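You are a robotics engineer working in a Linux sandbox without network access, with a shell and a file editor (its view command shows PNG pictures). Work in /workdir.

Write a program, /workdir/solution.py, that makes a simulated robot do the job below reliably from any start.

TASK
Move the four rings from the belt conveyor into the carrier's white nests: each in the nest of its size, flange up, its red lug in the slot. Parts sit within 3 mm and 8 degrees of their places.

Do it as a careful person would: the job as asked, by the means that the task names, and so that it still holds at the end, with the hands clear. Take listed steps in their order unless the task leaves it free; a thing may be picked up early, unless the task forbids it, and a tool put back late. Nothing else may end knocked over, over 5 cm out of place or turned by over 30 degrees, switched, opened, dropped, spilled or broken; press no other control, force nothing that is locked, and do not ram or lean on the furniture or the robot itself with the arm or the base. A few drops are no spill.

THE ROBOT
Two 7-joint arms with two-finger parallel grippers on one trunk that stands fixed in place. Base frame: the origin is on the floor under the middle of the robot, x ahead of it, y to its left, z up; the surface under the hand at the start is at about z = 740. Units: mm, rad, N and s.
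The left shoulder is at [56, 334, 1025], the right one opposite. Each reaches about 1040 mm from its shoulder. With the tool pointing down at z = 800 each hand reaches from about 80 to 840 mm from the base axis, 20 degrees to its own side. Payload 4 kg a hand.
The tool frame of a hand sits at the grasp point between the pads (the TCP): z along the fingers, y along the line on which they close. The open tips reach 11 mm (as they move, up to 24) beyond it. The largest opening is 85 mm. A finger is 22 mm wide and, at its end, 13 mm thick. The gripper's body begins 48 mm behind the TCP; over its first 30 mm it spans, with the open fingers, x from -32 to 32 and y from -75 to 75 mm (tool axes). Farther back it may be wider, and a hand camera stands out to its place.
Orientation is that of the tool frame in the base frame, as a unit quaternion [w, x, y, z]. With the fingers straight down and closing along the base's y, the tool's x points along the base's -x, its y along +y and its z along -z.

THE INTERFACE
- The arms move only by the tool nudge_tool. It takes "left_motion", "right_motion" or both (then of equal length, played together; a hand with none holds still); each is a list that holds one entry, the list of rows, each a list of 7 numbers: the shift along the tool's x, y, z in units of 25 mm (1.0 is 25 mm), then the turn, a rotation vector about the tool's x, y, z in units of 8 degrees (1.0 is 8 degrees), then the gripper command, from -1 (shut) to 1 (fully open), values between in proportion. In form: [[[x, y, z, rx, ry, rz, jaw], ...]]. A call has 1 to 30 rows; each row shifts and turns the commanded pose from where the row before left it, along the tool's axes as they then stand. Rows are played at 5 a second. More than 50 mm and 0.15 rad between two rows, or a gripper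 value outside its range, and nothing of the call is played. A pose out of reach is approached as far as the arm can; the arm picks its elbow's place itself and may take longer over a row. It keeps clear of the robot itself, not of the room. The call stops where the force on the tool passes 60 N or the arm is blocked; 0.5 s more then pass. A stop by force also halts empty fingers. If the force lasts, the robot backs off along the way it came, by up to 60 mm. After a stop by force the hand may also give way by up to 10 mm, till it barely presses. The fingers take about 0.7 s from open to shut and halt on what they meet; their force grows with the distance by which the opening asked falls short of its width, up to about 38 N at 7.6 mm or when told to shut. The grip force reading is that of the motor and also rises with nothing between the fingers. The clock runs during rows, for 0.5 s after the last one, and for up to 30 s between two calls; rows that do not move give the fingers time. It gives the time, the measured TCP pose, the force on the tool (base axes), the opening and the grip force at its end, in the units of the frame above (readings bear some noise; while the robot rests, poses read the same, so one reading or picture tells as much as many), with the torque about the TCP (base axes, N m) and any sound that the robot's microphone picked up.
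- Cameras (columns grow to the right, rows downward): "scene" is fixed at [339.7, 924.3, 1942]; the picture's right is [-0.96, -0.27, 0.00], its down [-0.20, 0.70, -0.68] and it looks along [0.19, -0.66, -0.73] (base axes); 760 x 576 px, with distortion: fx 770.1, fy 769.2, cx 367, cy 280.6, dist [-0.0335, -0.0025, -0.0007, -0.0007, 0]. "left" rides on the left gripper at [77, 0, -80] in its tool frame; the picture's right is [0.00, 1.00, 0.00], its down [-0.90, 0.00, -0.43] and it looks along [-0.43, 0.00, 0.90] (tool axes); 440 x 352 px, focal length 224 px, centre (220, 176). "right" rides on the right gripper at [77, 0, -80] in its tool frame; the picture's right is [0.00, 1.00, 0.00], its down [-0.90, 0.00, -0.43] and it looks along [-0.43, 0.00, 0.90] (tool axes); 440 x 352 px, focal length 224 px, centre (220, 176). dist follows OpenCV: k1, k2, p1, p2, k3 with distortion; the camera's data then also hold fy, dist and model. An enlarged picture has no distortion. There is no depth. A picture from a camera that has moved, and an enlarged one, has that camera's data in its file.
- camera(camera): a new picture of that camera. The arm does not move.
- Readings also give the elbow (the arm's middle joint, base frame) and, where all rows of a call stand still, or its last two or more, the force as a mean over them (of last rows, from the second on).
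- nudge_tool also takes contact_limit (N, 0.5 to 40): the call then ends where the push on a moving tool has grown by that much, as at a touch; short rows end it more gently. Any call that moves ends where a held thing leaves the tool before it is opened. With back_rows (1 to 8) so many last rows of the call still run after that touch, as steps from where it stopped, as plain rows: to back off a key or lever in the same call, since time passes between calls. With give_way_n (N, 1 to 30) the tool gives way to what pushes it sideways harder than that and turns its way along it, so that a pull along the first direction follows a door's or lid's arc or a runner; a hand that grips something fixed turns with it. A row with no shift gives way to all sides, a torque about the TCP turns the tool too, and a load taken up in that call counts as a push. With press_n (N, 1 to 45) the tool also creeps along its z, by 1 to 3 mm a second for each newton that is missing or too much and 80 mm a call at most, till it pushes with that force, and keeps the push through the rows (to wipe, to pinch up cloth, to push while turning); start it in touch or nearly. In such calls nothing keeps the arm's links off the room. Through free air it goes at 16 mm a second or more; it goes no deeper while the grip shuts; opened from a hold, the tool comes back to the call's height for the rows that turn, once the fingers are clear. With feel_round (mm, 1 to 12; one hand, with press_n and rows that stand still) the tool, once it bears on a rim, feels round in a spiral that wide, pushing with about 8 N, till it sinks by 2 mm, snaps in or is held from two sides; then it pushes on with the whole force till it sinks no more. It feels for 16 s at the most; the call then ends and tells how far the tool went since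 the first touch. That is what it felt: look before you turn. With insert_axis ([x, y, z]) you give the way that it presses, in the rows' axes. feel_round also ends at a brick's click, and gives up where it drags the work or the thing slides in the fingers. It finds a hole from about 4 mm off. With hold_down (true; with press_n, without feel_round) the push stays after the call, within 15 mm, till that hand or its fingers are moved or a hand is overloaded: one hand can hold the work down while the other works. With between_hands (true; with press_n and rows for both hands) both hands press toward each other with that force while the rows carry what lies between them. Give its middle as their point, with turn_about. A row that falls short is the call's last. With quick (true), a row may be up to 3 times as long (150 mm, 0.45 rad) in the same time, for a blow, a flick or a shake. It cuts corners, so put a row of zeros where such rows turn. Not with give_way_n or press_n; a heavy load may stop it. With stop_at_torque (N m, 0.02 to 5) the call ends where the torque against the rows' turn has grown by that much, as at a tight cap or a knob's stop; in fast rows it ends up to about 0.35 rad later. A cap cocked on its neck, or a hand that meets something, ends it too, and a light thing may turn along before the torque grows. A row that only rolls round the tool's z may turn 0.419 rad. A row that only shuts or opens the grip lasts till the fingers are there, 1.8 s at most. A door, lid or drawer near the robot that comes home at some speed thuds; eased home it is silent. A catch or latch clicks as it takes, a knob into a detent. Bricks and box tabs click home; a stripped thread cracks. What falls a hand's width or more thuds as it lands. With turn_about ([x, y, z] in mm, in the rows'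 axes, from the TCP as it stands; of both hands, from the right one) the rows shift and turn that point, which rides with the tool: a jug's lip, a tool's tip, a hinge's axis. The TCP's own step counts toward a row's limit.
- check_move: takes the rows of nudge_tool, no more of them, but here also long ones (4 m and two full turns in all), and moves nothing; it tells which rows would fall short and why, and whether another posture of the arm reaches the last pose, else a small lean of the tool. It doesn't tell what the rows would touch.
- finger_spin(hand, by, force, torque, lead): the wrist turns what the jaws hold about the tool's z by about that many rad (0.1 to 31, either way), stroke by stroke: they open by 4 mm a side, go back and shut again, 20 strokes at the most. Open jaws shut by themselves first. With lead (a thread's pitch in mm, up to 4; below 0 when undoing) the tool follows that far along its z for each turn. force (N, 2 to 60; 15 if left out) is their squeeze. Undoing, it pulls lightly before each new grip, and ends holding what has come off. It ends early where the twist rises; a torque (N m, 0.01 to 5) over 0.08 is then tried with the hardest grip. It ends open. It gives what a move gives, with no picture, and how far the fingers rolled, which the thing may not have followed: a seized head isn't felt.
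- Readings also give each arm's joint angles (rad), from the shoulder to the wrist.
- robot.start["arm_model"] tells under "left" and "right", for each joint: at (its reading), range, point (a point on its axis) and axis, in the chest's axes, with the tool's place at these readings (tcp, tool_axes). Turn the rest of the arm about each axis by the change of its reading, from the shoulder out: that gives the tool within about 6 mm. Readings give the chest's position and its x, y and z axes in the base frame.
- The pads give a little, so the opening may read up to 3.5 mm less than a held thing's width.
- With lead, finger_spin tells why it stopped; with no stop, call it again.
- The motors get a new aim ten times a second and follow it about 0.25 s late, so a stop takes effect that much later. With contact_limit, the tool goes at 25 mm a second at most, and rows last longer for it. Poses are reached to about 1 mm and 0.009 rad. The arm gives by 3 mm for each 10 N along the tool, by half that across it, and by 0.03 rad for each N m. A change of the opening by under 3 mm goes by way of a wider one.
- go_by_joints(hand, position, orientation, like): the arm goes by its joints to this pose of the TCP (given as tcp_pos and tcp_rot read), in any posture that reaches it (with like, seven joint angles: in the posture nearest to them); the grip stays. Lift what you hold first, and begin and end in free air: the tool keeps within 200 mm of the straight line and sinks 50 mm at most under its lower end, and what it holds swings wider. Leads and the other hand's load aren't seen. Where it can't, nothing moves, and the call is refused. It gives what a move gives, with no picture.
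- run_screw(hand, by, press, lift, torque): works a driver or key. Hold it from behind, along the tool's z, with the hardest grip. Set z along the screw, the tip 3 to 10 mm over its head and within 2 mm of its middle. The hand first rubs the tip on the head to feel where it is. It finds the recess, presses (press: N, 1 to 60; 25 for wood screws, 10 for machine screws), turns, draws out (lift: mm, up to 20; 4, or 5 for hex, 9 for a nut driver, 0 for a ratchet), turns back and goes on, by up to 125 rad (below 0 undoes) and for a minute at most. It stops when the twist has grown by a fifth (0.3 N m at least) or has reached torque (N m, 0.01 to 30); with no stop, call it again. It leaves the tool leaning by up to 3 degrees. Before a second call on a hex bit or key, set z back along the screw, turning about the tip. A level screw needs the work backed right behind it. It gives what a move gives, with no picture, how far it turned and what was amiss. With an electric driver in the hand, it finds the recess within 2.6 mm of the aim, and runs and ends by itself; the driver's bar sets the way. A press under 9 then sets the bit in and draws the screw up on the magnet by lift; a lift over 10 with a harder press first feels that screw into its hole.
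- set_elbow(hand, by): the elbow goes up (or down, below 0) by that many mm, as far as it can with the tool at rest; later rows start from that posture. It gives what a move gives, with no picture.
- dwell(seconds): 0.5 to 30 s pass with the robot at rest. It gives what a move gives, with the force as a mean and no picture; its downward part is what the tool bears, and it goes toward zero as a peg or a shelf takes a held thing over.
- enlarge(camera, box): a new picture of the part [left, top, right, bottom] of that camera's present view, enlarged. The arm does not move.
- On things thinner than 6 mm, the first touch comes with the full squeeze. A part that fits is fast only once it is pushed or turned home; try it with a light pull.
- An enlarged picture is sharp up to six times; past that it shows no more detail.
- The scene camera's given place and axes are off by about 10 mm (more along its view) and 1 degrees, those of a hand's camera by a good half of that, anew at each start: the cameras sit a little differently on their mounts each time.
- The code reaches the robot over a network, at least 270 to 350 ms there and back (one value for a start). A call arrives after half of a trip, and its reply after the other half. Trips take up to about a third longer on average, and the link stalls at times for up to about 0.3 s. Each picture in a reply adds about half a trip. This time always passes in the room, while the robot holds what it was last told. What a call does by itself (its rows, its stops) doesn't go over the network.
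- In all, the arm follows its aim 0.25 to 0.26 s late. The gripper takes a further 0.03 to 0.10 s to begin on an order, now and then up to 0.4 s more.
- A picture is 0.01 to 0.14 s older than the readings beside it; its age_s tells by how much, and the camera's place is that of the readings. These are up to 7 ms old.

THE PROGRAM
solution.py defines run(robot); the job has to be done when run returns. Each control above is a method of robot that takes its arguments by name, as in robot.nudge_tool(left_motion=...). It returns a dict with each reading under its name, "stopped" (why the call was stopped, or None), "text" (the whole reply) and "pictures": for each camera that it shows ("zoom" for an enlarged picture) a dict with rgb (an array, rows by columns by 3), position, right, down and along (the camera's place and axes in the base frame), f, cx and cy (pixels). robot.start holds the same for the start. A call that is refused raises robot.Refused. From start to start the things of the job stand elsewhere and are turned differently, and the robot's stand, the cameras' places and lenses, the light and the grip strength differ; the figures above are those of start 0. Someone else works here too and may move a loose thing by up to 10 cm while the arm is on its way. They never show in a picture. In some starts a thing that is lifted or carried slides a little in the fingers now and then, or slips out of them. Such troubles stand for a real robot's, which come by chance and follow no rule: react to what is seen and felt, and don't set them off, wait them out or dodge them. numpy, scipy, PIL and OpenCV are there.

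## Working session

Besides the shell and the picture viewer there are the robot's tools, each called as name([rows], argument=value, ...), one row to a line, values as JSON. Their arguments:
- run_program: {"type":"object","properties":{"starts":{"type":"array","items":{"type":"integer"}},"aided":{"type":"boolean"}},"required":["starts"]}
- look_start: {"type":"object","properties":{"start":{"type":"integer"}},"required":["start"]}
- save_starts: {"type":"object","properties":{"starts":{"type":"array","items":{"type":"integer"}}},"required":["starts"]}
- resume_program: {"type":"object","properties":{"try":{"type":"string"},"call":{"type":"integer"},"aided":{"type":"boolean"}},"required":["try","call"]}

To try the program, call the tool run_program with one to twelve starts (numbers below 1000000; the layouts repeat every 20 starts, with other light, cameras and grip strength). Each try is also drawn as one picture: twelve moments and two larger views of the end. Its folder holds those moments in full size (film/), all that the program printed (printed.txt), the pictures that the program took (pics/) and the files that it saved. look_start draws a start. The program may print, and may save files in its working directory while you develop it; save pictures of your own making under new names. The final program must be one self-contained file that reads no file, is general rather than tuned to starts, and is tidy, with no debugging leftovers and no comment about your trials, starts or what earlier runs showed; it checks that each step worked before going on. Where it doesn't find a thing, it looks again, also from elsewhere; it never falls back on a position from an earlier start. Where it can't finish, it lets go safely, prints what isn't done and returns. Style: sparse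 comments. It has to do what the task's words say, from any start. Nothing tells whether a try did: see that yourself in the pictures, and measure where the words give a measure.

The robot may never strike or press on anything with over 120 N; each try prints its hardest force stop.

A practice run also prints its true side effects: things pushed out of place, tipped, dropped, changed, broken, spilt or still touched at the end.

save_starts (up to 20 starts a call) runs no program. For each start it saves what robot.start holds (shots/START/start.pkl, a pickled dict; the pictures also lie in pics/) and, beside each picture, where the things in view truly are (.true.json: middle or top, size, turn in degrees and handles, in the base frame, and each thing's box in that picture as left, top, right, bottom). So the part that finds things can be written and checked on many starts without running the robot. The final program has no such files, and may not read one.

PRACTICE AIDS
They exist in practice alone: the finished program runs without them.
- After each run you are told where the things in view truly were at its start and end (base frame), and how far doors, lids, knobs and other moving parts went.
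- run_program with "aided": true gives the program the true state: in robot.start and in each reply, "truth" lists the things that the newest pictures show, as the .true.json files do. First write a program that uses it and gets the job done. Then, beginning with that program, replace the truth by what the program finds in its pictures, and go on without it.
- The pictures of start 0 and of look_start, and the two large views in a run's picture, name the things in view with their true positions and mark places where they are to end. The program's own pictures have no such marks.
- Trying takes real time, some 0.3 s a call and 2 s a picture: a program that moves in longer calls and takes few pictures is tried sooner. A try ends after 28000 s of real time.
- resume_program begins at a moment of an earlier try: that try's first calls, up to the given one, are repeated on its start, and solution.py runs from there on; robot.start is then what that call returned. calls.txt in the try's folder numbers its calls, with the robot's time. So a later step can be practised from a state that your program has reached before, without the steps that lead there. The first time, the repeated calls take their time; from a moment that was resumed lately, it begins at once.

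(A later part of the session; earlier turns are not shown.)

```bash
cd /workdir/dev && cat p3_job.py
```

```text
# ---------------------------------------------------------------- the job

Plan = namedtuple("Plan", "arm grip tool")

# Where a held ring may go, the best first: into its nest, or onto a free spot at one of these tilts.
SEAT, STAND, LIE = (), (0, 12 * DEG), (84 * DEG, 100 * DEG)


class Job:
    def __init__(self, robot):
        self.arms = [Arm(robot, side) for side in ("left", "right")]
        self.nests, self.rings = {}, {}
        self.belt, self.belt_half, self.barrier = None, None, None
        self.spurned = []

    def use(self, arm):
        """One arm works while the other waits at its side."""
        for other in self.arms:
            if other is not arm:
                other.park()
        self.arm = arm
        return arm

    def nearest_arm(self, place):
        return min(self.arms, key=lambda arm: np.linalg.norm(arm.shoulder[:2] - place[:2]))

    def look_down(self, place, height=BELT + 260, arm=None):
        """Bring a hand's camera above place, or as near as it gets, and take a picture."""
        arm, options = self.use(arm or self.nearest_arm(place)), []
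        for lean, pull in itertools.product((20, 10, 0, -10), np.arange(0, 0.5, 0.04)):
            attitude = DOWN @ turn(y=lean * DEG)
            camera = np.r_[place[:2] + pull * (arm.shoulder - np.r_[place[:2], 0])[:2], height]
            pose = shift(*(camera - apply(attitude, MOUNT[:3, 3]))) @ attitude
            options.append((arm.strain(pose) + 60 * pull - lean / 3, pose))
        arm.opening = OPEN
        arm.travel(min(options, key=lambda option: option[0])[1])
        return arm.look()

    @staticmethod
    def sweep(near):
        """Camera places that cover the table within reach, the nearest first."""
        places = corners((380, 520, 660), (-450, -150, 150, 450), [0])[:, :2]
        return sorted(places, key=lambda place: np.linalg.norm((place - near[:2]) * [2, 1]))

    # ---- what is where

    @property
    def carrier(self):
        """The carrier's frame: y along the row of nests, x away from the robot."""
        places = np.array([pose[:2, 3] for pose in self.nests.values()])
        across = np.linalg.svd(places - places.mean(0))[2][1]
        return upright(*places.mean(0), PLATE, np.arctan(across[1] / across[0]))

    def seat(self, size):
        return self.nests[size] @ shift(z=RING_HEIGHT - NEST_HEIGHT)

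    def seated(self, size):
        if size not in self.rings:
            return False
        seat, pose = self.seat(size), self.rings[size]
        return apart(seat, pose) < 4 and abs(pose[2, 3] - seat[2, 3]) < 3 and angle_between(seat, pose) < 6 * DEG

    def terrain(self, without):
        """Everything on the table but one ring."""
        length = self.belt_half + 15
        boxes = [((0, 0, 0), (60, length)), ((-48, 0, 3), (12, length)), ((48, 0, 3), (12, length))]
        if self.barrier is not None:
            y, end = self.barrier, np.sign(self.barrier)
            boxes += [((0, y + 34.5 * end, 22), (60, 7)), ((-46, y, 25), (7, 12)), ((52, y, 30), (11, 13)),
                      ((90, y - 50 * end, 12), (30, 80))]
        if without not in self.rings or apply(inv(self.belt), self.rings[without][:3, 3])[0] < 60:
            behind = ((105, 45), (130, 96), (160, 165), (200, 300))  # room left for what stands behind the belt
            boxes += [((x + 100, 0, z), (100, length)) for x, z in behind]
        blocks = [Block(self.belt @ shift(*top), half) for top, half in boxes] + [Block(self.carrier, (55, 210))]
        blocks += [Block(pose, radius=NESTS[size].radius, hole=NESTS[size].bore) for size, pose in self.nests.items()]
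        for size, pose in self.rings.items():
            blocks += ring_blocks(size, pose) if size != without else []
        return Terrain(blocks)

    def note(self, size, pose):
        middle = apply(pose, MIDDLE)
        self.rings = {other: place for other, place in self.rings.items()
                      if np.linalg.norm(apply(place, MIDDLE) - middle) > 25}
        self.rings[size] = pose

    def explain(self, view, without):
        for size, pose in self.nests.items():
            view.explain(NESTS[size], pose)
        for size, pose in self.rings.items():
            if size != without:
                view.explain(RINGS[size], pose)
        return view

    # ---- finding things

    def find_nests(self):
        first = [arm.view_of(arm.lens) for arm in self.arms]
        found = []
        for count, view in enumerate(itertools.chain(first, map(self.look_down, self.sweep(np.array([500, 0]))))):
            found += spot_nests(view).items()
            self.nests = {size: fit.pose for size, fit in distinct(found, lambda fit: fit.quality).items()}
            if count > 0 and len(self.nests) == 4:
                return
        raise Setback("the carrier's four nests weren't found")

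    def calibrate_camera(self, arm):
        self.use(arm)
        for height in (150, 180, 130):
            sense, sightings = np.sign(arm.wrist_roll) or 1, []
            for roll in (125, 15, -95):
                arm.travel(arm.rolled(self.carrier[:3, 3] + [0, 25 * arm.outward, height], sense * roll * DEG))
                view = arm.look()
                fits = {size: fit for size, fit in spot_nests(view).items() if apart(fit.pose, self.nests[size]) < 35}
                sightings += [(view, fits)] if len(fits) > 1 else []
            result = calibrate(sightings, self.nests) if len(sightings) > 1 else None
            if result:
                arm.mount = arm.mount @ result[0]
                self.nests.update(result[1])
                return
        raise Setback(f"the {arm.side} camera's views of the nests don't agree")

    def take_in(self, view):
        """Note the rings that stand on the belt, with a close look at each that is new or has moved."""
        def on_belt(place, within):
            return self.belt is None or abs(apply(inv(self.belt), place)[0]) < within

        for cap in cap_spots(view):
            known = [view.project(apply(pose, RINGS[size].cap)) for size, pose in self.rings.items()]
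            if on_belt(cap, 75) and all(np.linalg.norm(view.project(cap) - k) > 8 * view.scale(cap) for k in known):
                for size, fit in spot_rings(self.arm.zoom(cap, 60)).items():
                    if on_belt(fit.pose[:3, 3], 45):
                        self.note(size, upright(*fit.pose[:2, 3], BELT + RING_HEIGHT, yaw_of(fit.pose)))

    def survey(self):
        """Find the carrier, true up both cameras on it, and find the conveyor and the rings."""
        self.find_nests()
        views = []
        for arm in self.arms:
            self.calibrate_camera(arm)
            for y in (110, 330):
                views.append(self.look_down(apply(self.carrier, [100, y * arm.outward, 0]), arm=arm))
                self.take_in(views[-1])
        for place in self.sweep(np.array([700, 0])):
            found = spot_belt(views, self.carrier)
            if found:
                self.belt, self.belt_half = found
                self.barrier = spot_barrier(views, self.belt, self.rings.values())
                return
            views.append(self.look_down(place))
        raise Setback("the conveyor wasn't found")

    def inspect(self, size, middle, guess=None, needed=0.7):
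        """A close look for a ring in any attitude. Notes it and returns whether it is there."""
        view = self.explain(self.arm.zoom(middle, RINGS[size].radius + 22), size)
        terrain, slack = self.terrain(size), 4 + np.linalg.norm(middle - view.eye) / 40
        fit = locate(view, size, middle, lambda pose: terrain.bears(apply(pose, ring_points(size)[:-4]), slack), guess)
        if fit is None:
            return False
        agrees = guess is not None and apart(fit.pose, guess) < 6 and fit.pose[:3, 2] @ guess[:3, 2] > 0.98
        if fit.quality < (0.55 if agrees else needed):
            return False
        self.note(size, level(view, size, fit.pose))
        return True

    def hunt(self, view, size, near, needed):
        """Look through a wide picture for a ring in any attitude."""
        terrain = self.terrain(size)
        spots = apply(self.belt, corners(np.arange(-300, 100, 60), np.arange(-600, 601, 60), [0]))
        spots = np.vstack([spots] + [pose[:3, 3] for pose in self.rings.values()])
        spots[:, 2] = terrain.ground(spots) + 21
        spots = spots[view.shows(view.project(spots)) & (np.linalg.norm(spots - view.eye, axis=1) < 430)]
        self.explain(view, size)
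        found = [(merit, apply(pose, MIDDLE)) for spot in spots for merit, pose in scan(view, size, spot, 33)]
        found.sort(key=lambda item: np.linalg.norm(item[1][:2] - near[:2]) / 4000 - item[0])
        tried = []
        for merit, middle in found:
            if merit > 0.24 and len(tried) < 4 and all(np.linalg.norm(middle - other) > 20 for other in tried):
                tried.append(middle)
                if self.inspect(size, middle, needed=needed):
                    return

    def search(self, size, near, needed):
        for place in [near[:2] - [40, 0]] + self.sweep(near):
            view = self.look_down(place, BELT + 220)
            self.take_in(view)
            if size not in self.rings:
                self.hunt(view, size, near, needed)
            if size in self.rings:
                return
        raise Setback("it isn't to be seen")

    def refresh(self, size):
        """Look again at a ring and its neighbours."""
        self.take_in(self.arm.look())
        pose = self.rings.get(size)
        if pose is None or not self.inspect(size, apply(pose, MIDDLE), pose):
            self.rings.pop(size, None)
            raise Setback("it is no longer where it was")

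    def see_held(self, view, size, hold):
        """The pose of a ring between the fingers, where it may have slid or pivoted; None if unclear."""
        def between(pose):
            middle = apply(inv(view.tool) @ pose, MIDDLE)
            skew = (inv(view.tool) @ pose)[1, 2] - inv(hold)[1, 2]
            return abs(middle[1]) < 10 and np.linalg.norm(middle) < 45 and abs(skew) < 0.3

        guess = view.tool @ inv(hold)
        fit = locate(self.explain(view, size), size, apply(guess, MIDDLE), between, guess)
        return fit.pose if fit is not None and fit.quality > 0.58 else None

    # ---- planning

    def free_spots(self, size, terrain):
        """Level places with room round them, on the belt and on the table beyond the carrier's ends."""
        along = np.arange(70 - self.belt_half, self.belt_half - 70, 40)
        spots = np.vstack([apply(self.belt, corners([0], along, [0])),
                           apply(at_height(self.carrier, TABLE), corners([10], (-300, -265, 265, 300), [0]))])
        return spots[terrain.ground(spots, RINGS[size].radius + 24) < spots[:, 2] + 4]

    def destinations(self, arm, size, hold, start, stage, terrain):
        """(cost, tool pose) for each way to put the held ring down at this stage, the cheapest first."""
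        if stage == SEAT:
            tools = (self.seat(size) @ hold)[None]
            costs = np.where(tilt_of(tools @ DOWN) < 33 * DEG, arm.strain(shift(z=50) @ tools) / 2, np.inf)
        else:
            hinge, angle = unit(np.cross(hold[2, :3], [0, 0, -1])), tilt_of(hold @ DOWN)
            stands = np.array([upright(*spot, yaw * DEG) for spot in self.free_spots(size, terrain)
                               for yaw in range(0, 360, 20)]).reshape(-1, 4, 4)
            tools, costs = [], []
            for extra, tilt in enumerate(stage):
                attitude = DOWN @ turn(*hinge * (angle - tilt))
                points = apply(attitude @ inv(hold), ring_points(size))
                tools.append(stands @ shift(*-points[:, :2].mean(0), -points[:, 2].min()) @ attitude)
                rings = tools[-1] @ inv(hold)
                awkward = 6 * np.maximum(rings[:, 0, 2], 0) if stage == LIE else apart(rings, self.nests[size]) / 60
                costs.append(4 * extra + awkward + apart(rings, start) / 40 + abs(stands[:, 2, 3] + 30 - start[2, 3]) / 20)
            tools, costs = np.concatenate(tools), np.concatenate(costs)
        costs = costs + arm.strain(tools) + abs(arm.posture(tools).roll - arm.posture(start).roll) / 2
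        hand = hand_points(2 * RINGS[size].radius, 2 * RINGS[size].radius + 12)
        for i in np.argsort(costs)[:60]:
            room = terrain.clearance(apply(shift(z=3) @ tools[i], hand)) if costs[i] < np.inf else 0
            if room > (2.5 if stage == SEAT else 8):
                yield costs[i] + 2 * max(0, 6 - room), tools[i]

    def route(self, arm, size, hold, start, goal, terrain):
        """Tool poses that carry a ring to just above goal, low over whatever it passes; None if out of reach."""
        ring = apply(inv(hold), ring_points(size))
        points = np.vstack([ring, hand_points(2 * RINGS[size].radius)])
        margin = 8 if max(tilt_of(start @ inv(hold)), tilt_of(goal @ inv(hold))) < 25 * DEG else 18
        swing, end = arm.swing(start, goal), at_height(goal, start[2, 3])
        (xa, ya, z), (xb, yb, _) = apply(inv(self.carrier), [start[:3, 3], end[:3, 3]])
        options = []
        for via in [[]] + [apply(self.carrier, [[xa, y, z], [xb, y, z]]) for y in np.linspace(ya, yb, 4)]:
            poses = np.array([start] + glide(start, end, 15, swing, via))
            swept = apply_each(poses, points)
            lifts = (terrain.ground(swept, 12) + margin - swept[..., 2]).max(1)
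            steps = np.arange(len(poses))
            poses[:, 2, 3] += (lifts - 20 * np.maximum(abs(steps - steps[:, None]) - 1, 0)).max(1)
            carried = apply_each(poses, ring)
            fall = carried[..., 2].min(1) - terrain.ground(carried.mean(1))
            if arm.posture(poses).spare.min() > 10:
                last = shift(z=lifts[-1]) @ end
                options.append(((1 + (fall / 20) ** 2).sum(), list(poses), last))
        if not options:
            return None
        _, poses, last = min(options, key=lambda option: option[0])
        return glide(start, poses[0], 12) + poses[1:] + glide(poses[-1], last, 12)

    def way(self, size, hold, start, stages):
        """The best stage that the arm can reach with this hold: the stage, the tool's goal and the route."""
        arm, terrain = self.arm, self.terrain(size)
        for stage in stages:
            for _, goal in itertools.islice(self.destinations(arm, size, hold, start, stage, terrain), 0, 24, 3):
                route = self.route(arm, size, hold, start, goal, terrain)
                if route and arm.can_follow([start] + route + [goal]):
                    return stage, goal, route
        raise Setback("there is no place to take it to with this grip")

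    def plan(self, size):
        """The arm and the grip that take the ring farthest toward its nest."""
        terrain, grips = self.terrain(size), grips_of(size)
        holds = np.array([grip.hold for grip in grips])
        tools = self.rings[size] @ holds
        costs = np.array([arm.strain(tools) + arm.strain(shift(z=50) @ tools) / 2 for arm in self.arms])
        costs += np.array([grip.cost for grip in grips]) + 20 * abs(tools[:, 2, 1])
        for arm, row in zip(self.arms, costs):
            row -= 4 * ((apart(tools, arm.pose) < 15) & (angle_between(tools, arm.pose) < 12 * DEG))
            for tool in [tool for other, tool in self.spurned if other is arm]:
                row += 25 * ((apart(tools, tool) < 15) & (angle_between(tools, tool) < 20 * DEG))
        for stage in (SEAT, STAND, LIE):
            lean = np.min([abs(tilt_of(holds @ DOWN) - tilt) for tilt in stage or [0]], 0) / DEG
            least = costs + np.where(lean < (33 if stage == SEAT else 73), lean / 6 + np.maximum(lean - 45, 0) / 4, np.inf)
            rated = []
            for a, g in zip(*np.unravel_index(np.argsort(least, None), least.shape)):
                if least[a, g] == np.inf or len(rated) >= (40 if stage == SEAT else 25):
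                    break
                arm, grip = self.arms[a], grips[g]
                room = terrain.clearance(apply(tools[g], hand_points(grip.width, grip.opening)))
                if room > 2:
                    for cost, goal in itertools.islice(self.destinations(arm, size, grip.hold, tools[g], stage, terrain), 1):
                        rated.append((costs[a, g] + cost + 2 * max(0, 6 - room), Plan(arm, grip, tools[g]), goal))
            for _, plan, goal in sorted(rated, key=lambda item: item[0]):
                if self.route(plan.arm, size, plan.grip.hold, plan.tool, goal, terrain):
                    return plan
        raise Setback("no grip reaches it")

    # ---- handling

    def above(self, size, plan, gap):
        """The plan's tool pose, raised till the finger tips are gap above the ring."""
        top = apply(self.rings[size], ring_points(size))[:, 2].max()
        return shift(z=top + gap - (plan.tool @ shift(z=tip_reach(plan.grip.opening)))[2, 3]) @ plan.tool

    def approach(self, size):
        """Bring a hand over the ring and look again. Returns the plan, or None if the ring is in its nest."""
        plan = self.plan(size)
        for _ in range(6):
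            self.spurned.append((plan.arm, plan.tool))
            self.use(plan.arm).opening = plan.grip.opening
            self.arm.travel(self.above(size, plan, 24))
            self.refresh(size)
            self.spurned.pop()
            if self.seated(size):
                return None
            plan = self.plan(size)
            if plan.arm is self.arm and apart(plan.tool, self.arm.pose) < 12 \
                    and angle_between(plan.tool, self.arm.pose) < 17 * DEG:
                self.spurned.append((plan.arm, plan.tool))
                self.way(size, plan.grip.hold, plan.tool, (SEAT, STAND, LIE))
                return plan
        raise Setback("it keeps moving")

    def pick(self, size, plan):
        arm, grip = plan.arm, plan.grip
        arm.opening = grip.opening
        arm.line(self.above(size, plan, 10), pace=10)
        if arm.line(plan.tool, pace=4, contact_limit=6):
            raise Setback("the fingers met something on their way down")
        middle = apply(self.rings[size], MIDDLE)
        seen = self.see_held(arm.zoom(middle, RINGS[size].radius + 20), size, inv(self.rings[size]) @ arm.pose)
        if seen is None or np.linalg.norm(apply(seen, MIDDLE) - middle) > 8:
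            raise Setback("it isn't between the fingers")
        error = apply(seen, MIDDLE) - apply(arm.pose @ inv(grip.hold), MIDDLE)
        if np.hypot(*error[:2]) > 1.5:
            arm.line(shift(*error[:2]) @ arm.pose, contact_limit=6)
        arm.set_opening(0)
        if not -4.5 < arm.width - grip.width < 7:
            arm.set_opening(grip.opening)
            raise Setback("the fingers didn't close on it")
        arm.hold, self.spurned = inv(seen) @ arm.pose, []
        del self.rings[size]
        arm.line(shift(z=10) @ arm.pose, pace=5)

    def gauge(self, size, *places):
        """See how the ring sits in the fingers now, in a picture that also shows these places."""
        arm = self.arm
        view = arm.zoom([apply(arm.pose @ inv(arm.hold), MIDDLE), *places], RINGS[size].radius + 16)
        held = self.see_held(view, size, arm.hold)
        arm.hold = arm.hold if held is None else inv(held) @ view.tool
        return view

    def sight(self, size):
        """Gauge the held ring and find its nest in the same picture. Returns the nest's pose."""
        view = self.gauge(size, self.nests[size][:3, 3])
        view.cover(apply(view.tool @ inv(self.arm.hold), ring_points(size) * [1.06, 1.06, 1.03]))
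        guesses = [self.nests[size] @ shift(x, y) for x, y in itertools.product((-3, 0, 3), repeat=2)]
        nest = best_fit(view, NESTS[size], guesses, (3, 3, 1.5, 0.005, 0.005, 0.02))
        return nest.pose if nest.quality > 0.5 and apart(nest.pose, self.nests[size]) < 7 else self.nests[size]

    def insert(self, size):
        arm, foot = self.arm, shift(z=-RING_HEIGHT)
        for _ in range(3):
            for _ in range(4):
                nest = self.sight(size)
                error = step_between(nest @ shift(z=5), arm.pose @ inv(arm.hold) @ foot)
                if np.hypot(*error[:2]) < 0.7 and abs(error[2]) < 4 and np.linalg.norm(error[3:]) < 1.5 * DEG:
                    break
                poised = nest @ shift(z=RING_HEIGHT + 5) @ arm.hold
                if tilt_of(poised @ DOWN) > 38 * DEG or arm.line(poised, pace=5, contact_limit=8):
                    raise Setback("it can't be brought square over its nest")
            arm.line(nest @ shift(z=RING_HEIGHT - NEST_HEIGHT - 2) @ arm.hold, pace=2.5, contact_limit=14)
            self.gauge(size)
            reached = inv(nest) @ arm.pose @ inv(arm.hold) @ foot
            if reached[2, 3] < 4.5 - NEST_HEIGHT and tilt_of(reached) < 5 * DEG:
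                return
            arm.line(shift(z=8 - reached[2, 3]) @ arm.pose, pace=6)
        raise Setback("it doesn't go into its nest")

    def let_go(self, size):
        arm = self.arm
        self.rings[size] = arm.pose @ inv(arm.hold)
        arm.set_opening(arm.width + 14)
        arm.line(shift(z=50) @ arm.pose, pace=12)

    def deliver(self, size, stages):
        """Put the held ring into its nest or, failing that, down where it can be gripped anew."""
        arm = self.arm
        for _ in range(2):
            self.gauge(size)
            stage, goal, route = self.way(size, arm.hold, arm.pose, stages)
            arm.follow(route)
            if stage == SEAT:
                self.insert(size)
                break
        else:
            arm.line(shift(z=-6) @ goal, pace=3, contact_limit=5)
        self.let_go(size)

    def recover(self, size):
        """Get the hand empty after a setback."""
        arm = self.arm
        for careful in (True, False):
            try:
                if arm.hold is not None and careful:
                    self.deliver(size, (STAND, LIE))
                elif arm.hold is not None:
                    arm.line(at_height(arm.pose, TABLE + 10), pace=4, contact_limit=5)
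                    self.let_go(size)
            except Setback as setback:
                print(f"{NAMES[size]} ring: {setback}")

    def load(self, size):
        near, searches = self.belt[:3, 3], [0.7, 0.58]
        for _ in range(14):
            try:
                if size not in self.rings:
                    needed = searches.pop(0)
                    self.search(size, near, needed)
                    searches.insert(0, needed)
                plan = None if self.seated(size) else self.approach(size)
                if plan is None:
                    return
                self.pick(size, plan)
                self.deliver(size, (SEAT, STAND, LIE))
                pose = self.rings[size]
                if not self.inspect(size, apply(pose, MIDDLE), pose):
                    del self.rings[size]
                    raise Setback("it isn't where it was put down")
            except Setback as setback:
                print(f"{NAMES[size]} ring: {setback}")
                self.recover(size)
                if not searches:
                    return
                near = near if len(searches) == 1 else self.arm.pose[:3, 3]

    def check(self):
        """A last look at every nest. Returns the sizes that aren't in theirs."""
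        self.look_down(apply(self.carrier, [-30, 0, 0]), BELT + 210)
        for size in range(4):
            seat = self.seat(size)
            if self.seated(size) and not self.inspect(size, apply(seat, MIDDLE), seat):
                del self.rings[size]
        return [size for size in range(4) if not self.seated(size)]

    def work(self):
        self.survey()
        for _ in range(3):
            for size in range(4):
                self.load(size)
            if not self.check():
                break
        for arm in self.arms:
            arm.park()


def run(robot):
    Job(robot).work()
```

```bash
cd /workdir/dev && sed -n 285,325p p1_vision.py; cat harness.py lg.py rv.py t_plan.py ds.py; ls ../runs 2>/dev/null; ls ..
```

```text
        return pixels, ahead[..., ::-1] * [-1, 1]

    def red_spots(self):
        """Middle pixel and area of each red patch."""
        red = self.rgb[..., 0]
        mask = (red - self.rgb[..., 1:].max(2)) / (red + 25) > 0.3
        _, _, stats, middles = cv2.connectedComponentsWithStats(mask.astype(np.uint8))
        return [(m, s[4]) for m, s in zip(middles[1:], stats[1:]) if s[4] >= 4]


Match = namedtuple("Match", "points pixels normals offset found shown share")


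def shares(spots):
    """Weights for an outline's points (mm) that count crowded and coinciding edges only once."""
    return 1 / np.maximum(1 - cdist(spots, spots, "sqeuclidean") / 2.5 ** 2, 0).sum(1)


def match_edges(view, shape, pose, reach):
    """For each visible model point the picture's likeliest edge within reach pixels along its normal."""
    points, tangents = shape.edges(apply(inv(pose), view.eye))
    pixels, normals = view.trace(apply(pose, points), tangents @ pose[:3, :3].T)
    offsets = np.arange(-np.ceil(reach) - 1, np.ceil(reach) + 1.1, 0.5)
    profile = view.edge_strength(pixels[:, None] + normals[:, None] * offsets[:, None], normals[:, None], 1)
    before, here, after = profile[:, :-2], profile[:, 1:-1], profile[:, 2:]
    peaks = (here >= before) & (here > after) & (here > 2.0)
    merit = peaks * np.sqrt(here) * np.exp(-(offsets[1:-1] / reach) ** 2)
    best = np.arange(len(points)), merit.argmax(1)
    wide = np.pad(profile, ((0, 0), (1, 1)), "edge")
    low, high = wide[:, :-4][best], wide[:, 4:][best]
    bend = np.minimum(low + high - 2 * here[best], -1e-6)
    offset = offsets[1:-1][best[1]] + np.clip(0.5 * (low - high) / bend, -0.5, 0.5)
    shown = view.shows(pixels)
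    return Match(points, pixels + normals * offset[:, None], normals, offset, peaks.any(1) & shown, shown,
                 shares(pixels / view.scale(pose[:3, 3])))


def fit_shape(view, shape, guess, spread, reach=2.5):
    """Refine a pose on the picture's edges. spread: the guess's uncertainty along and about its axes.



# ---- development harness
import pickle, time, functools
np.set_printoptions(precision=2, suppress=True, linewidth=200)
import builtins
_LOG = open('log.txt', 'w') if __name__ != 'core' else None
def _log(*a): builtins.print(*a, file=_LOG, flush=True)
def print(*a): _log('>>>', *a); builtins.print(f'[{_T[0]:.0f}]', *[str(x)[:150] for x in a])
_REC = []
_T = [0.0]
def _p(T):
    return f"({T[0,3]:.1f},{T[1,3]:.1f},{T[2,3]:.1f} yaw {yaw_of(T if T[2,2]>0 else T@DOWN)/DEG:.1f} tilt {tilt_of(T)/DEG:.1f})"
def _f(x):
    if isinstance(x, Fit): return f"q{x.quality:.2f}{_p(x.pose)}c{np.round(apply(x.pose, MIDDLE),1)}"
    if isinstance(x, Plan): return f"{x.arm.side} cost {x.grip.cost:.1f} w{x.grip.width} o{x.grip.opening} hold{_p(x.grip.hold)} tool{_p(x.tool)}"
    if isinstance(x, np.ndarray) and x.shape == (4, 4): return _p(x)
    if isinstance(x, dict): return '{' + ', '.join(f"{k}:{_f(v)}" for k, v in x.items()) + '}'
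    if isinstance(x, tuple): return '(' + ', '.join(_f(v) for v in x) + ')'
    if isinstance(x, list): return '[' + ', '.join(_f(v) for v in x) + ']' if len(x) < 5 else f'[{len(x)} items]'
    if isinstance(x, (Arm, View, Job)): return ''
    if isinstance(x, float): return f'{x:.2f}'
    return str(x)
def _slim(a):
    if isinstance(a, View):
        return dict(view=1, rgb=a.rgb.astype(np.uint8), f=a.f, centre=a.centre, tool=a.tool, pose=a.pose, mask=a.mask.copy(), explained=a.explained.copy())
    if isinstance(a, (Job, Arm)) or callable(a): return None
    if isinstance(a, Fit): return ('fit', a.pose, a.quality)
    if isinstance(a, dict): return {k: _slim(v) for k, v in a.items()}
    if isinstance(a, (tuple, list, type({}.values()))): return [_slim(v) for v in a]
    if isinstance(a, Shape): return (type(a).__name__, a.bore)
    return a
def _wrap(owner, name, record=False, enter=False):
    fn = owner[name] if isinstance(owner, dict) else getattr(owner, name, None)
    if fn is None: return
    def w(*a, **k):
        t = time.process_time()
        if enter: _log(f"[{_T[0]:.0f}] {name}...", [_f(x) for x in a[1:]])
        try:
            r = fn(*a, **k)
        except Setback as e:
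            _log(f"[{_T[0]:.0f}] {name} SETBACK {e}"); raise
        tag = f' R{len(_REC)}' if record else ''
        _log(f"[{_T[0]:.0f}] {name}{tag} -> {_f(r)} ({time.process_time()-t:.1f}s)")
        if record: _REC.append((name, _T[0], _slim(a), _slim(r), _TRUTH[0]))
        return r
    if isinstance(owner, dict): owner[name] = w
    else: setattr(owner, name, w)
_TRUTH = [None]
for _n in ('spot_nests', 'spot_rings', 'spot_belt', 'spot_barrier', 'locate'):
    if _n in globals(): _wrap(globals(), _n, True)
for _n in ('calibrate', 'level'): _wrap(globals(), _n)
for _n in ('plan', 'sight', 'inspect', 'way', 'check'): _wrap(Job, _n)
for _n in ('pick', 'insert', 'load', 'search', 'recover', 'deliver'): _wrap(Job, _n, enter=True)
_wrap(Job, 'hunt', True)
class _Spy:
    def __init__(s, robot): s._r = robot; s.start = robot.start; s.Refused = robot.Refused; s.n = 0
    def __getattr__(s, name):
        def call(**k):
            r = getattr(s._r, name)(**k); s.n += 1
            if 'time' in r: _T[0] = r['time']
            if name == 'nudge_tool':
                h = 'left' if 'left_motion' in k else 'right'
                extra = {a: b for a, b in r.items() if not a.startswith(('left_', 'right_', 'chest', 'left joints', 'right joints')) and a not in ('text', 'time', 'pictures', 'truth') and b}
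                _log(f"   #{s.n} {h[0]} {len(k[h+'_motion'][0])}r", r[h + '_tcp_pos'], 'F', r[h + '_contact_force'], 'w', r[h + '_width'], 'q', np.round(r[h + '_joint angles'], 1), k.get('contact_limit', ''), str(extra)[:230] if extra else '')
            elif name == 'check_move':
                if 'fall short' in r['text']: _log(f"   #{s.n}", name, r['text'][:300])
            elif name not in ('camera', 'enlarge'): _log(f"   #{s.n}", name, r['text'][:400])
            if 'truth' in r and name in ('enlarge', 'camera'):
                _TRUTH[0] = [t for t in r['truth'] if 'ring' in t['name']]
                if name == 'enlarge': _log(f'   #{s.n} zoom', [(t['name'][:8], t['centre'], t['yaw'], t['tilt']) for t in _TRUTH[0]])
            return r
        return call
_run = run
def run(robot):
    try:
        _run(_Spy(robot))
    finally:
        pickle.dump(_REC, open('rec.pkl', 'wb'))
import sys,re,ast
# compact log viewer: lg.py run t0 t1 [m]
run=sys.argv[1]; t0=float(sys.argv[2]) if len(sys.argv)>2 else 0; t1=float(sys.argv[3]) if len(sys.argv)>3 else 1e9
moves=len(sys.argv)>4
t=0; last={}
for l in open(f'/workdir/runs/{run}/log.txt'):
    l=l.rstrip()
    m=re.match(r'\[(\d+)\]',l)
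    if m: t=float(m.group(1))
    m=re.match(r'\s+#(\d+) zoom (.*)',l)
    if m:
        cur={x[0]:x[1:] for x in ast.literal_eval(m.group(2))}
        ch={k:v for k,v in cur.items() if last.get(k)!=v}; last.update(cur)
        if ch and t0<=t<=t1: print(f'   #{m.group(1)} T',' '.join(f"{k.strip()}{[int(a) for a in v[0]]}y{v[1]:.0f}t{v[2]}" for k,v in ch.items()))
        continue
    if not t0<=t<=t1: continue
    if re.match(r'\s+#\d+ [lr] ',l):
        if not moves and '{' not in l: continue
    if re.search(r'\] (level|sight|spot_nests|deliver|pick|insert|load|recover|search) (R\d+ )?->',l) or 'SETBACK' in l: continue
    l=re.sub(r' \(\d+\.\ds\)$','',l); l=re.sub(r'\s+',' ',l)
    if 'pick...' in l or 'deliver...' in l: l=l[:20]
    print(l[:210])
import sys,pickle,numpy as np,cv2
from core import *
def mkview(d):
    v=View.__new__(View); v.rgb=d['rgb'].astype(np.float32); v.f=d['f']; v.centre=d['centre']; v.tool=d['tool']; v.pose=d['pose']; v.eye=v.pose[:3,3]; v.tensors={}; v.mask=d['mask'].copy(); v.explained=d['explained'].copy(); return v
_c={}
def rec(run):
    if run not in _c: _c[run]=pickle.load(open(f'/workdir/runs/{run}/rec.pkl','rb'))
    return _c[run]
def draw(v,items,label='',size=(440,352)):
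    im=np.ascontiguousarray(v.rgb.astype(np.uint8)[...,::-1])
    cs,_=cv2.findContours(v.mask,cv2.RETR_LIST,cv2.CHAIN_APPROX_NONE); cv2.drawContours(im,cs,-1,(255,0,255),1)
    for shape,pose,col in items:
        for p in v.project(apply(pose,shape.edges(apply(inv(pose),v.eye))[0])):
            cv2.circle(im,(int(round(p[0]*4)),int(round(p[1]*4))),4,col,-1,cv2.LINE_AA,2)
    im=cv2.resize(im,size,interpolation=cv2.INTER_AREA)
    cv2.putText(im,label,(4,16),0,0.5,(0,255,255),1,cv2.LINE_AA)
    return im
def sheet(ims,path,cols=3):
    while len(ims)%cols: ims.append(ims[0]*0)
    cv2.imwrite(path,np.vstack([np.hstack(ims[i:i+cols]) for i in range(0,len(ims),cols)]))
if __name__=='__main__':
    ims=[]
    for a in sys.argv[1:]:
        if '_' in a: run=a; continue
        name,t,args,r,truth=rec(run)[int(a)]
        v=mkview(args[1] if name=='hunt' else args[0]); items=[]; lab=f'{run[4:]} R{a} {name}'
        if name=='locate':
            lab+=f' s{args[1]}'
            if r is not None: items=[(RINGS[args[1]],r[1],(0,255,0))]; lab+=f' q{r[2]:.2f}'
        ims.append(draw(v,items,lab))
    sheet(ims,'/tmp/rv.png')
import json, re, time, sys
from core import *
np.set_printoptions(precision=1, suppress=True)
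txt=open('../runs/002_start4/printed.txt').read().split('\n')[1]
import pickle
class R: pass
def mk(s):
    r=R(); r.start=pickle.load(open(f'../shots/{s}/start.pkl','rb')); r.start['arm_model']=json.loads(txt)
    r.check_move=lambda **k: {'text':''}
    T={}
    for c in ('scene','left','right'):
        for t in json.load(open(f'../shots/{s}/pics/000_{c}.true.json'))['things']: T[t['name']]=t
    j=Job(r); c=T['nest carrier']['centre']
    j.nests={k:upright(c[0],c[1]+(50,-150,150,-50)[k],NEST_TOP,(0,90,-90,180)[k]*DEG) for k in range(4)}
    j.rings={k:upright(*T[NAMES[k]+' lugged ring']['centre'][:2],834,T[NAMES[k]+' lugged ring']['yaw']*DEG) for k in range(4)}
    j.belt=upright(c[0]+160,c[1],BELT,0); j.belt_half=385; j.barrier=-350
    return j
if __name__=='__main__':
  for s in range(20):
    j=mk(s);o=[];t0=time.time()
    for k in range(4):
        try:
            p=j.plan(k);j.arm=p.arm;st,g,r=j.way(k,p.grip.hold,p.tool,(SEAT,STAND,LIE))
            o.append(f"{p.arm.side[0]} c{p.grip.cost:.0f} l{tilt_of(p.tool@DOWN)/DEG:.0f} st{len(st)} n{len(r)} z{max(x[2,3] for x in r):.0f}")
        except Setback as e: o.append('FAIL')
        j.rings[k]=j.seat(k)
    print(s,' | '.join(o),f'{time.time()-t0:.1f}s')
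import glob,os
from rv import *
def cases(pattern='011_*'):
    out=[]
    for d in sorted(glob.glob('/workdir/runs/'+pattern)):
        run=os.path.basename(d)
        if not os.path.exists(d+'/rec.pkl'): continue
        for i,(name,t,args,r,truth) in enumerate(rec(run)):
            if name!='locate' or truth is None: continue
            v=args[0]; size=args[1]; middle=np.array(args[2]); guess=args[4] if len(args)>4 else None
            tr=[x for x in truth if x['name'].split()[0]==NAMES[size]]
            eye=v['pose'][:3,3]; ray=unit(middle-eye); kind='neg'; T=None
            if tr:
                T=tr[0]; d_=np.array(T['centre'])-eye; lat=np.linalg.norm(d_-ray*(d_@ray)); dep=(d_@ray)/np.linalg.norm(middle-eye)
                if lat<22 and 0.8<dep<1.25: kind='pos'
                elif lat<45: kind='edge'
            out.append(dict(run=run,i=i,view=v,size=size,middle=middle,guess=guess,truth=T,kind=kind,old=r))
    return out
def correct(c,pose):
    T=c['truth']
    if T is None: return False
    eye=c['view']['pose'][:3,3]; m=apply(pose,MIDDLE); d=np.array(T['centre'])-m; ray=unit(m-eye)
    ok=np.linalg.norm(d-ray*(d@ray))<7 and abs(d@ray)<12 and abs(tilt_of(pose)/DEG-T['tilt'])<8
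    if ok and T['tilt']<25: ok=abs(wrap(yaw_of(pose)-T['yaw']*DEG))<6*DEG
    return ok
if __name__=='__main__':
    cs=cases()
    import collections
    print(collections.Counter((c['kind'], c['truth'] is not None and c['kind']=='pos' and c['truth']['tilt']>10, c['guess'] is None) for c in cs))
    print([ (c['run'][4:],c['i'],c['truth']['tilt']) for c in cs if c['kind']=='pos' and (c['old'] is None or not correct(c,c['old'][1]))])
002_start4
003_start4
004_start4
005_start2
006_start4
007_start2
007_start4
008_start0
008_start1
008_start10
008_start11
008_start12
008_start13
008_start3
008_start5
008_start6
008_start7
008_start8
008_start9
009_start0
010_start0
011_start1
011_start11
011_start13
011_start5
011_start6
011_start8
011_start9
dev
pics
runs
shots
solution.py
start0
```

View /workdir/start0/pics/000_scene.png

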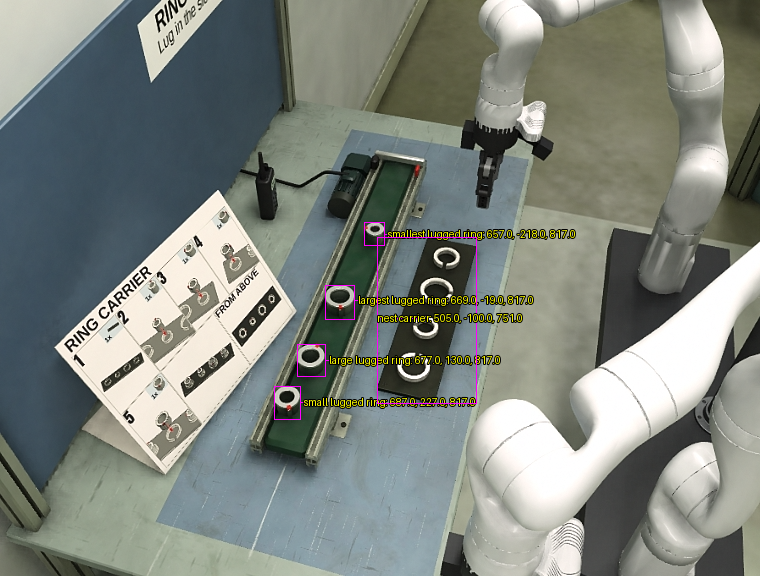

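```bash
cd /workdir/dev && sed -n 322,345p p1_vision.py; ls ../runs/011_start5; python3 lg.py 011_start5 0 400 | head -120
```

```text
def fit_shape(view, shape, guess, spread, reach=2.5):
    """Refine a pose on the picture's edges. spread: the guess's uncertainty along and about its axes.

    The quality is the share of the outline's length that is matched, in the direction where that is least.
    """
    pose, scale, firm = guess, view.scale(guess[:3, 3]), 1 / np.asarray(spread, float) ** 2
    for span in np.array([1, 0.75, 0.5, 0.35, 0.25, 0.25]) * reach * scale:
        span = max(span, 1.3)
        match = match_edges(view, shape, pose, span)
        if match.found.sum() < 25:
            return Fit(guess, 0.0, 0.0, None, None, None)
        points, pixels, normals, *_, share = (field[match.found] for field in match)
        for _ in range(4):
            relative = inv(view.pose) @ pose
            local = apply(relative, points)
            plane = local[:, :2] / local[:, 2:]
            error = ((view.f * plane + view.centre - pixels) * normals).sum(1)
            pull = (np.c_[normals, -(normals * plane).sum(1)] * view.f / local[:, 2:]) @ relative[:3, :3]
            jacobian = np.c_[pull, np.cross(points, pull)]
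            weight = 1.5 * share / (1 + (error / (0.4 * span)) ** 2) / max(1, span / 2) ** 2
            normal = jacobian.T @ (jacobian * weight[:, None]) + np.diag(firm)
            gradient = jacobian.T @ (weight * error) + firm * step_between(guess, pose)
            pose = pose @ step_pose(-np.linalg.solve(normal, gradient))
calls.txt
film
film.png
log.txt
pics
printed.txt
rec.pkl
solution.py
[18] calibrate -> ((5.2,-4.0,6.1 yaw 0.2 tilt 0.7), {0:(455.4,0.6,762.5 yaw -0.8 tilt 0.0), 1:(454.4,-199.9,762.5 yaw 90.1 tilt 0.0), 2:(455.7,100.6,762.5 yaw -90.3 tilt 0.0), 3:(454.9,-99.8,762.5 yaw -180.0 ti
   #10 T smallest[596, -224, 817]y-125t0 small lu[600, 125, 817]y-87t0 large lu[637, -122, 817]y86t0 largest[609, -27, 817]y129t0
[21] spot_rings R5 -> {2:q0.77(635.6,-124.9,835.1 yaw 85.7 tilt 0.8)c[ 635.8 -125.1 818.1], 3:q0.75(609.2,-29.1,834.9 yaw 129.0 tilt 1.1)c[609.3 -29.4 817.9]}
[21] spot_rings R6 -> {1:q0.80(599.6,125.8,835.3 yaw -87.5 tilt 0.8)c[599.7 126. 818.3]}
[44] calibrate -> ((-3.6,-4.2,-5.1 yaw 0.1 tilt 0.1), {0:(454.5,-0.4,762.5 yaw -0.0 tilt 0.0), 1:(455.7,-199.0,762.5 yaw 90.1 tilt 0.0), 2:(453.4,98.6,762.5 yaw -90.1 tilt 0.0), 3:(455.1,-100.1,762.5 yaw -179.3
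[48] spot_rings R10 -> {0:q0.74(595.5,-221.6,833.3 yaw -124.1 tilt 0.5)c[ 595.6 -221.7 816.3]}
[48] spot_rings R11 -> {0:q0.79(595.3,-222.0,833.4 yaw -123.8 tilt 0.1)c[ 595.3 -222. 816.4]}
[52] spot_belt R12 -> ((618.2,-42.9,800.0 yaw -0.1 tilt 0.0), 382.50)
[52] spot_barrier R13 -> -358.00
[52] load... ['0']
[52] plan -> right cost 0.0 w38.0 o54 hold(0.0,0.0,3.5 yaw 0.0 tilt 180.0) tool(595.3,-222.0,837.5 yaw -123.8 tilt 180.0)
[58] locate R14 -> q0.98(596.1,-221.2,832.5 yaw -124.3 tilt 0.6)c[ 596.2 -221.1 815.5]
[58] inspect -> True
[58] plan -> right cost 0.0 w38.0 o54 hold(0.0,0.0,3.5 yaw 0.0 tilt 180.0) tool(595.7,-221.9,837.5 yaw -124.4 tilt 180.0)
[58] way -> ((), (454.5,-0.4,789.5 yaw -0.0 tilt 180.0), [27 items])
[58] pick... ['0', '
[64] locate R15 -> q1.00(596.8,-221.7,832.9 yaw -124.5 tilt 0.7)c[ 596.9 -221.5 815.9]
[69] deliver... ['0'
   #36 T smallest[594, -223, 828]y-125t0
[69] locate R16 -> q1.01(596.1,-221.3,842.4 yaw -124.3 tilt 0.7)c[ 596.2 -221.1 825.4]
[69] way -> ((), (455.2,-0.6,789.8 yaw -0.1 tilt 179.3), [27 items])
[77] insert... ['0']
   #39 T smallest[458, 0, 789]y-1t0
[77] locate R17 -> q1.02(454.7,-0.3,803.9 yaw -0.1 tilt 0.1)c[454.7 -0.2 786.9]
   #41 T smallest[457, 0, 785]y0t0
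[80] locate R18 -> q0.96(453.0,-0.1,799.4 yaw 0.4 tilt 0.3)c[453.1 -0.1 782.4]
   #43 T smallest[458, 1, 787]y0t0
[82] locate R19 -> q0.97(454.3,0.8,800.8 yaw 0.5 tilt 0.3)c[454.3 0.7 783.8]
   #45 T smallest[457, -1, 787]y0t0
[85] locate R20 -> q0.99(454.1,-0.2,800.7 yaw 0.3 tilt 0.4)c[454. -0.1 783.7]
   #48 T smallest[457, 0, 769]y0t0
[90] locate R21 -> q0.98(453.4,0.7,782.9 yaw 0.2 tilt 0.8)c[453.2 0.7 765.9]
[95] locate R22 -> q0.97(453.8,-0.0,785.0 yaw 0.3 tilt 0.5)c[453.6 -0. 768. ]
[95] inspect -> True
[95] load... ['1']
[95] plan -> left cost 0.8 w44.0 o60 hold(0.0,0.0,2.7 yaw -15.0 tilt 180.0) tool(599.6,125.8,836.7 yaw -102.5 tilt 180.0)
[107] locate R23 -> q0.97(599.0,126.4,834.6 yaw -87.8 tilt 0.4)c[598.9 126.5 817.6]
[107] inspect -> True
[107] plan -> left cost 0.8 w44.0 o60 hold(0.0,0.0,2.7 yaw -15.0 tilt 180.0) tool(599.0,126.7,836.7 yaw -102.9 tilt 180.0)
[107] way -> ((), (455.7,-199.0,788.7 yaw 75.1 tilt 180.0), [34 items])
[107] pick... ['1', 
[114] locate R24 -> q0.92(599.7,126.2,835.1 yaw -87.2 tilt 0.8)c[599.7 126.4 818.1]
[120] deliver... ['1
   #63 T small lu[601, 125, 828]y-87t0
[120] locate R25 -> q0.96(599.4,126.2,845.2 yaw -86.9 tilt 0.5)c[599.4 126.3 828.2]
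[120] way -> ((), (455.4,-198.9,786.4 yaw 74.1 tilt 179.1), [34 items])
[130] insert... ['1']
   #67 T small lu[455, -195, 786]y90t1
[130] locate R26 -> q0.98(455.2,-198.1,804.3 yaw 90.0 tilt 0.2)c[ 455.3 -198.1 787.3]
   #69 T small lu[455, -199, 785]y90t0
[133] locate R27 -> q0.94(455.6,-200.8,802.8 yaw 90.1 tilt 0.1)c[ 455.6 -200.9 785.8]
   #71 T small lu[456, -198, 784]y90t0
[135] locate R28 -> q0.94(455.5,-199.8,802.1 yaw 89.8 tilt 0.0)c[ 455.6 -199.8 785.1]
   #73 T small lu[455, -198, 769]y89t0
[139] locate R29 -> q0.86(455.1,-200.4,785.4 yaw 90.3 tilt 1.1)c[ 455.1 -200.7 768.4]
[144] locate R30 -> q0.88(455.4,-200.0,785.1 yaw 89.8 tilt 1.5)c[ 455.1 -200.3 768.1]
[144] inspect -> True
[144] load... ['2']
[144] plan -> right cost 0.0 w50.0 o66 hold(0.0,0.0,1.8 yaw 0.0 tilt 180.0) tool(635.6,-124.9,835.8 yaw 85.7 tilt 180.0)
[157] locate R31 -> q0.97(636.0,-123.8,830.9 yaw 86.6 tilt 0.2)c[ 636. -123.8 813.9]
[157] inspect -> True
[157] plan -> right cost 0.0 w50.0 o66 hold(0.0,0.0,1.8 yaw 0.0 tilt 180.0) tool(636.0,-123.8,832.7 yaw 86.6 tilt 179.8)
[157] way -> ((), (453.4,98.6,787.8 yaw -90.1 tilt 180.0), [30 items])
[157] pick... ['2', 
[163] locate R32 -> q0.93(635.9,-125.7,832.3 yaw 86.6 tilt 0.7)c[ 635.9 -125.9 815.3]
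[169] deliver... ['2
   #88 T large lu[638, -122, 826]y86t0
[169] locate R33 -> q0.94(637.3,-125.4,841.7 yaw 86.4 tilt 0.5)c[ 637.3 -125.5 824.7]
[169] way -> ((), (453.1,99.7,787.5 yaw -89.9 tilt 179.5), [30 items])
[178] insert... ['2']
   #91 T smallest[447, 49, 774]y-20t162 large lu[452, 80, 791]y-69t55
[178] locate R34 -> q0.41(456.7,89.0,823.2 yaw -84.6 tilt 13.5)c[454.1 86. 806.6]
   #93 T smallest[446, 49, 774]y-21t162 large lu[450, 81, 790]y-68t58
[181] locate R35 -> q0.07(454.7,85.0,821.6 yaw -84.5 tilt 11.7)c[452.3 82.5 804.9]
   #96 T large lu[452, 83, 788]y-67t61
[187] locate R36 -> q0.06(455.1,96.0,788.9 yaw -88.6 tilt 12.2)c[454.2 92.5 772.2]
   #100 T large lu[453, 98, 780]y-112t87
[194] locate R37 -> q0.71(464.6,112.2,776.2 yaw -136.6 tilt 87.7)c[452.4 100.4 775.5]
[194] inspect -> True
[194] plan -> left cost 8.8 w50.0 o66 hold(11.7,0.0,3.2 yaw 0.0 tilt 114.0) tool(466.5,114.1,788.0 yaw -136.1 tilt 158.2)
[208] locate R38 -> q0.89(464.1,109.1,780.2 yaw -137.1 tilt 87.3)c[451.6 97.7 779.4]
[208] inspect -> True
[208] plan -> left cost 8.8 w50.0 o66 hold(11.7,0.0,3.2 yaw 0.0 tilt 114.0) tool(466.1,110.8,792.1 yaw -137.5 tilt 158.7)
[208] way -> ((0, 0.21), (461.5,221.5,783.4 yaw 100.0 tilt 126.0), [43 items])
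[208] pick... ['2', 
[216] locate R39 -> q0.83(466.0,109.1,780.0 yaw -137.2 tilt 87.7)c[453.5 97.6 779.3]
[221] deliver... ['2
   #112 T large lu[452, 98, 790]y-91t87
[221] locate R40 -> q0.83(464.5,109.0,792.7 yaw -133.3 tilt 85.9)c[452.2 97.3 791.4]
[221] way -> ((0, 0.21), (462.1,218.8,784.8 yaw 100.0 tilt 127.6), [42 items])
   #116 T large lu[464, 212, 780]y103t14
[233] locate R41 -> q0.99(463.7,211.0,795.8 yaw 101.7 tilt 12.3)c[463.1 214.5 779.2]
[233] way -> ((0, 0.21), (462.3,218.3,784.9 yaw 100.0 tilt 127.5), [(462.5,218.3,793.0 yaw 99.9 tilt 127.7), (462.3,218.3,793.0 yaw 100.0 tilt 127.5), (462.3,218.3,792.9 yaw 100.0 tilt 127.5)])
 #119 l 5r [462.7, 219.0, 785.0] F [-0.3, 0.3, -0.1] w 50.1 q [ 0.2 1.1 0.9 2.1 -1.5 1.7 -0.1] 5 {'stopped': "stopped in row 5 (left hand): the force on the tool changed by as much as was asked; the commanded p
   #122 T large lu[464, 211, 757]y105t0
[242] locate R42 -> q0.80(465.3,210.2,773.6 yaw 104.3 tilt 0.4)c[465.4 210.1 756.6]
[242] inspect -> True
[242] plan -> left cost 0.0 w50.0 o66 hold(0.0,0.0,1.8 yaw 0.0 tilt 180.0) tool(465.3,211.1,775.8 yaw 104.2 tilt 180.0)
[248] locate R43 -> q0.97(464.3,208.1,774.9 yaw 104.0 tilt 0.3)c[464.3 208. 757.9]
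[248] inspect -> True
[248] plan -> left cost 0.0 w50.0 o66 hold(0.0,0.0,1.8 yaw 0.0 tilt 180.0) tool(464.4,207.6,775.8 yaw 104.1 tilt 180.0)
[248] way -> ((), (453.4,98.6,787.8 yaw -90.1 tilt 180.0), [27 items])
[248] pick... ['2', 
[254] locate R44 -> q0.95(465.3,208.9,775.1 yaw 104.1 tilt 0.5)c[465.3 208.7 758.1]
[259] deliver... ['2
   #133 T large lu[464, 210, 767]y104t0
[259] locate R45 -> q0.96(465.3,208.5,785.4 yaw 104.0 tilt 0.5)c[465.3 208.4 768.4]
[259] way -> ((), (453.5,98.2,785.9 yaw -89.9 tilt 179.5), [27 items])
[268] insert... ['2']
   #136 T large lu[454, 97, 788]y-89t0
[268] locate R46 -> q1.03(453.0,98.3,805.0 yaw -89.7 tilt 0.1)c[453. 98.3 788. ]
   #138 T large lu[455, 98, 784]y-90t0
[270] locate R47 -> q0.99(454.4,99.5,801.7 yaw -90.2 tilt 0.1)c[454.4 99.4 784.7]
   #140 T large lu[455, 98, 769]y-89t0
[274] locate R48 -> q0.83(454.3,99.1,786.3 yaw -89.7 tilt 0.3)c[454.3 99.2 769.3]
   #143 T large lu[455, 98, 769]y-90t0
[279] locate R49 -> q0.86(454.8,99.7,786.0 yaw -90.3 tilt 0.9)c[454.8 99.9 769. ]
[279] inspect -> True
[279] load... ['3']
[279] plan -> right cost 0.8 w56.0 o72 hold(0.0,0.0,0.7 yaw -15.0 tilt 180.0) tool(609.2,-29.1,834.7 yaw 114.0 tilt 180.0)Exception ignored on flushing sys.stdout:
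BrokenPipeError: [Errno 32] Broken pipe
```

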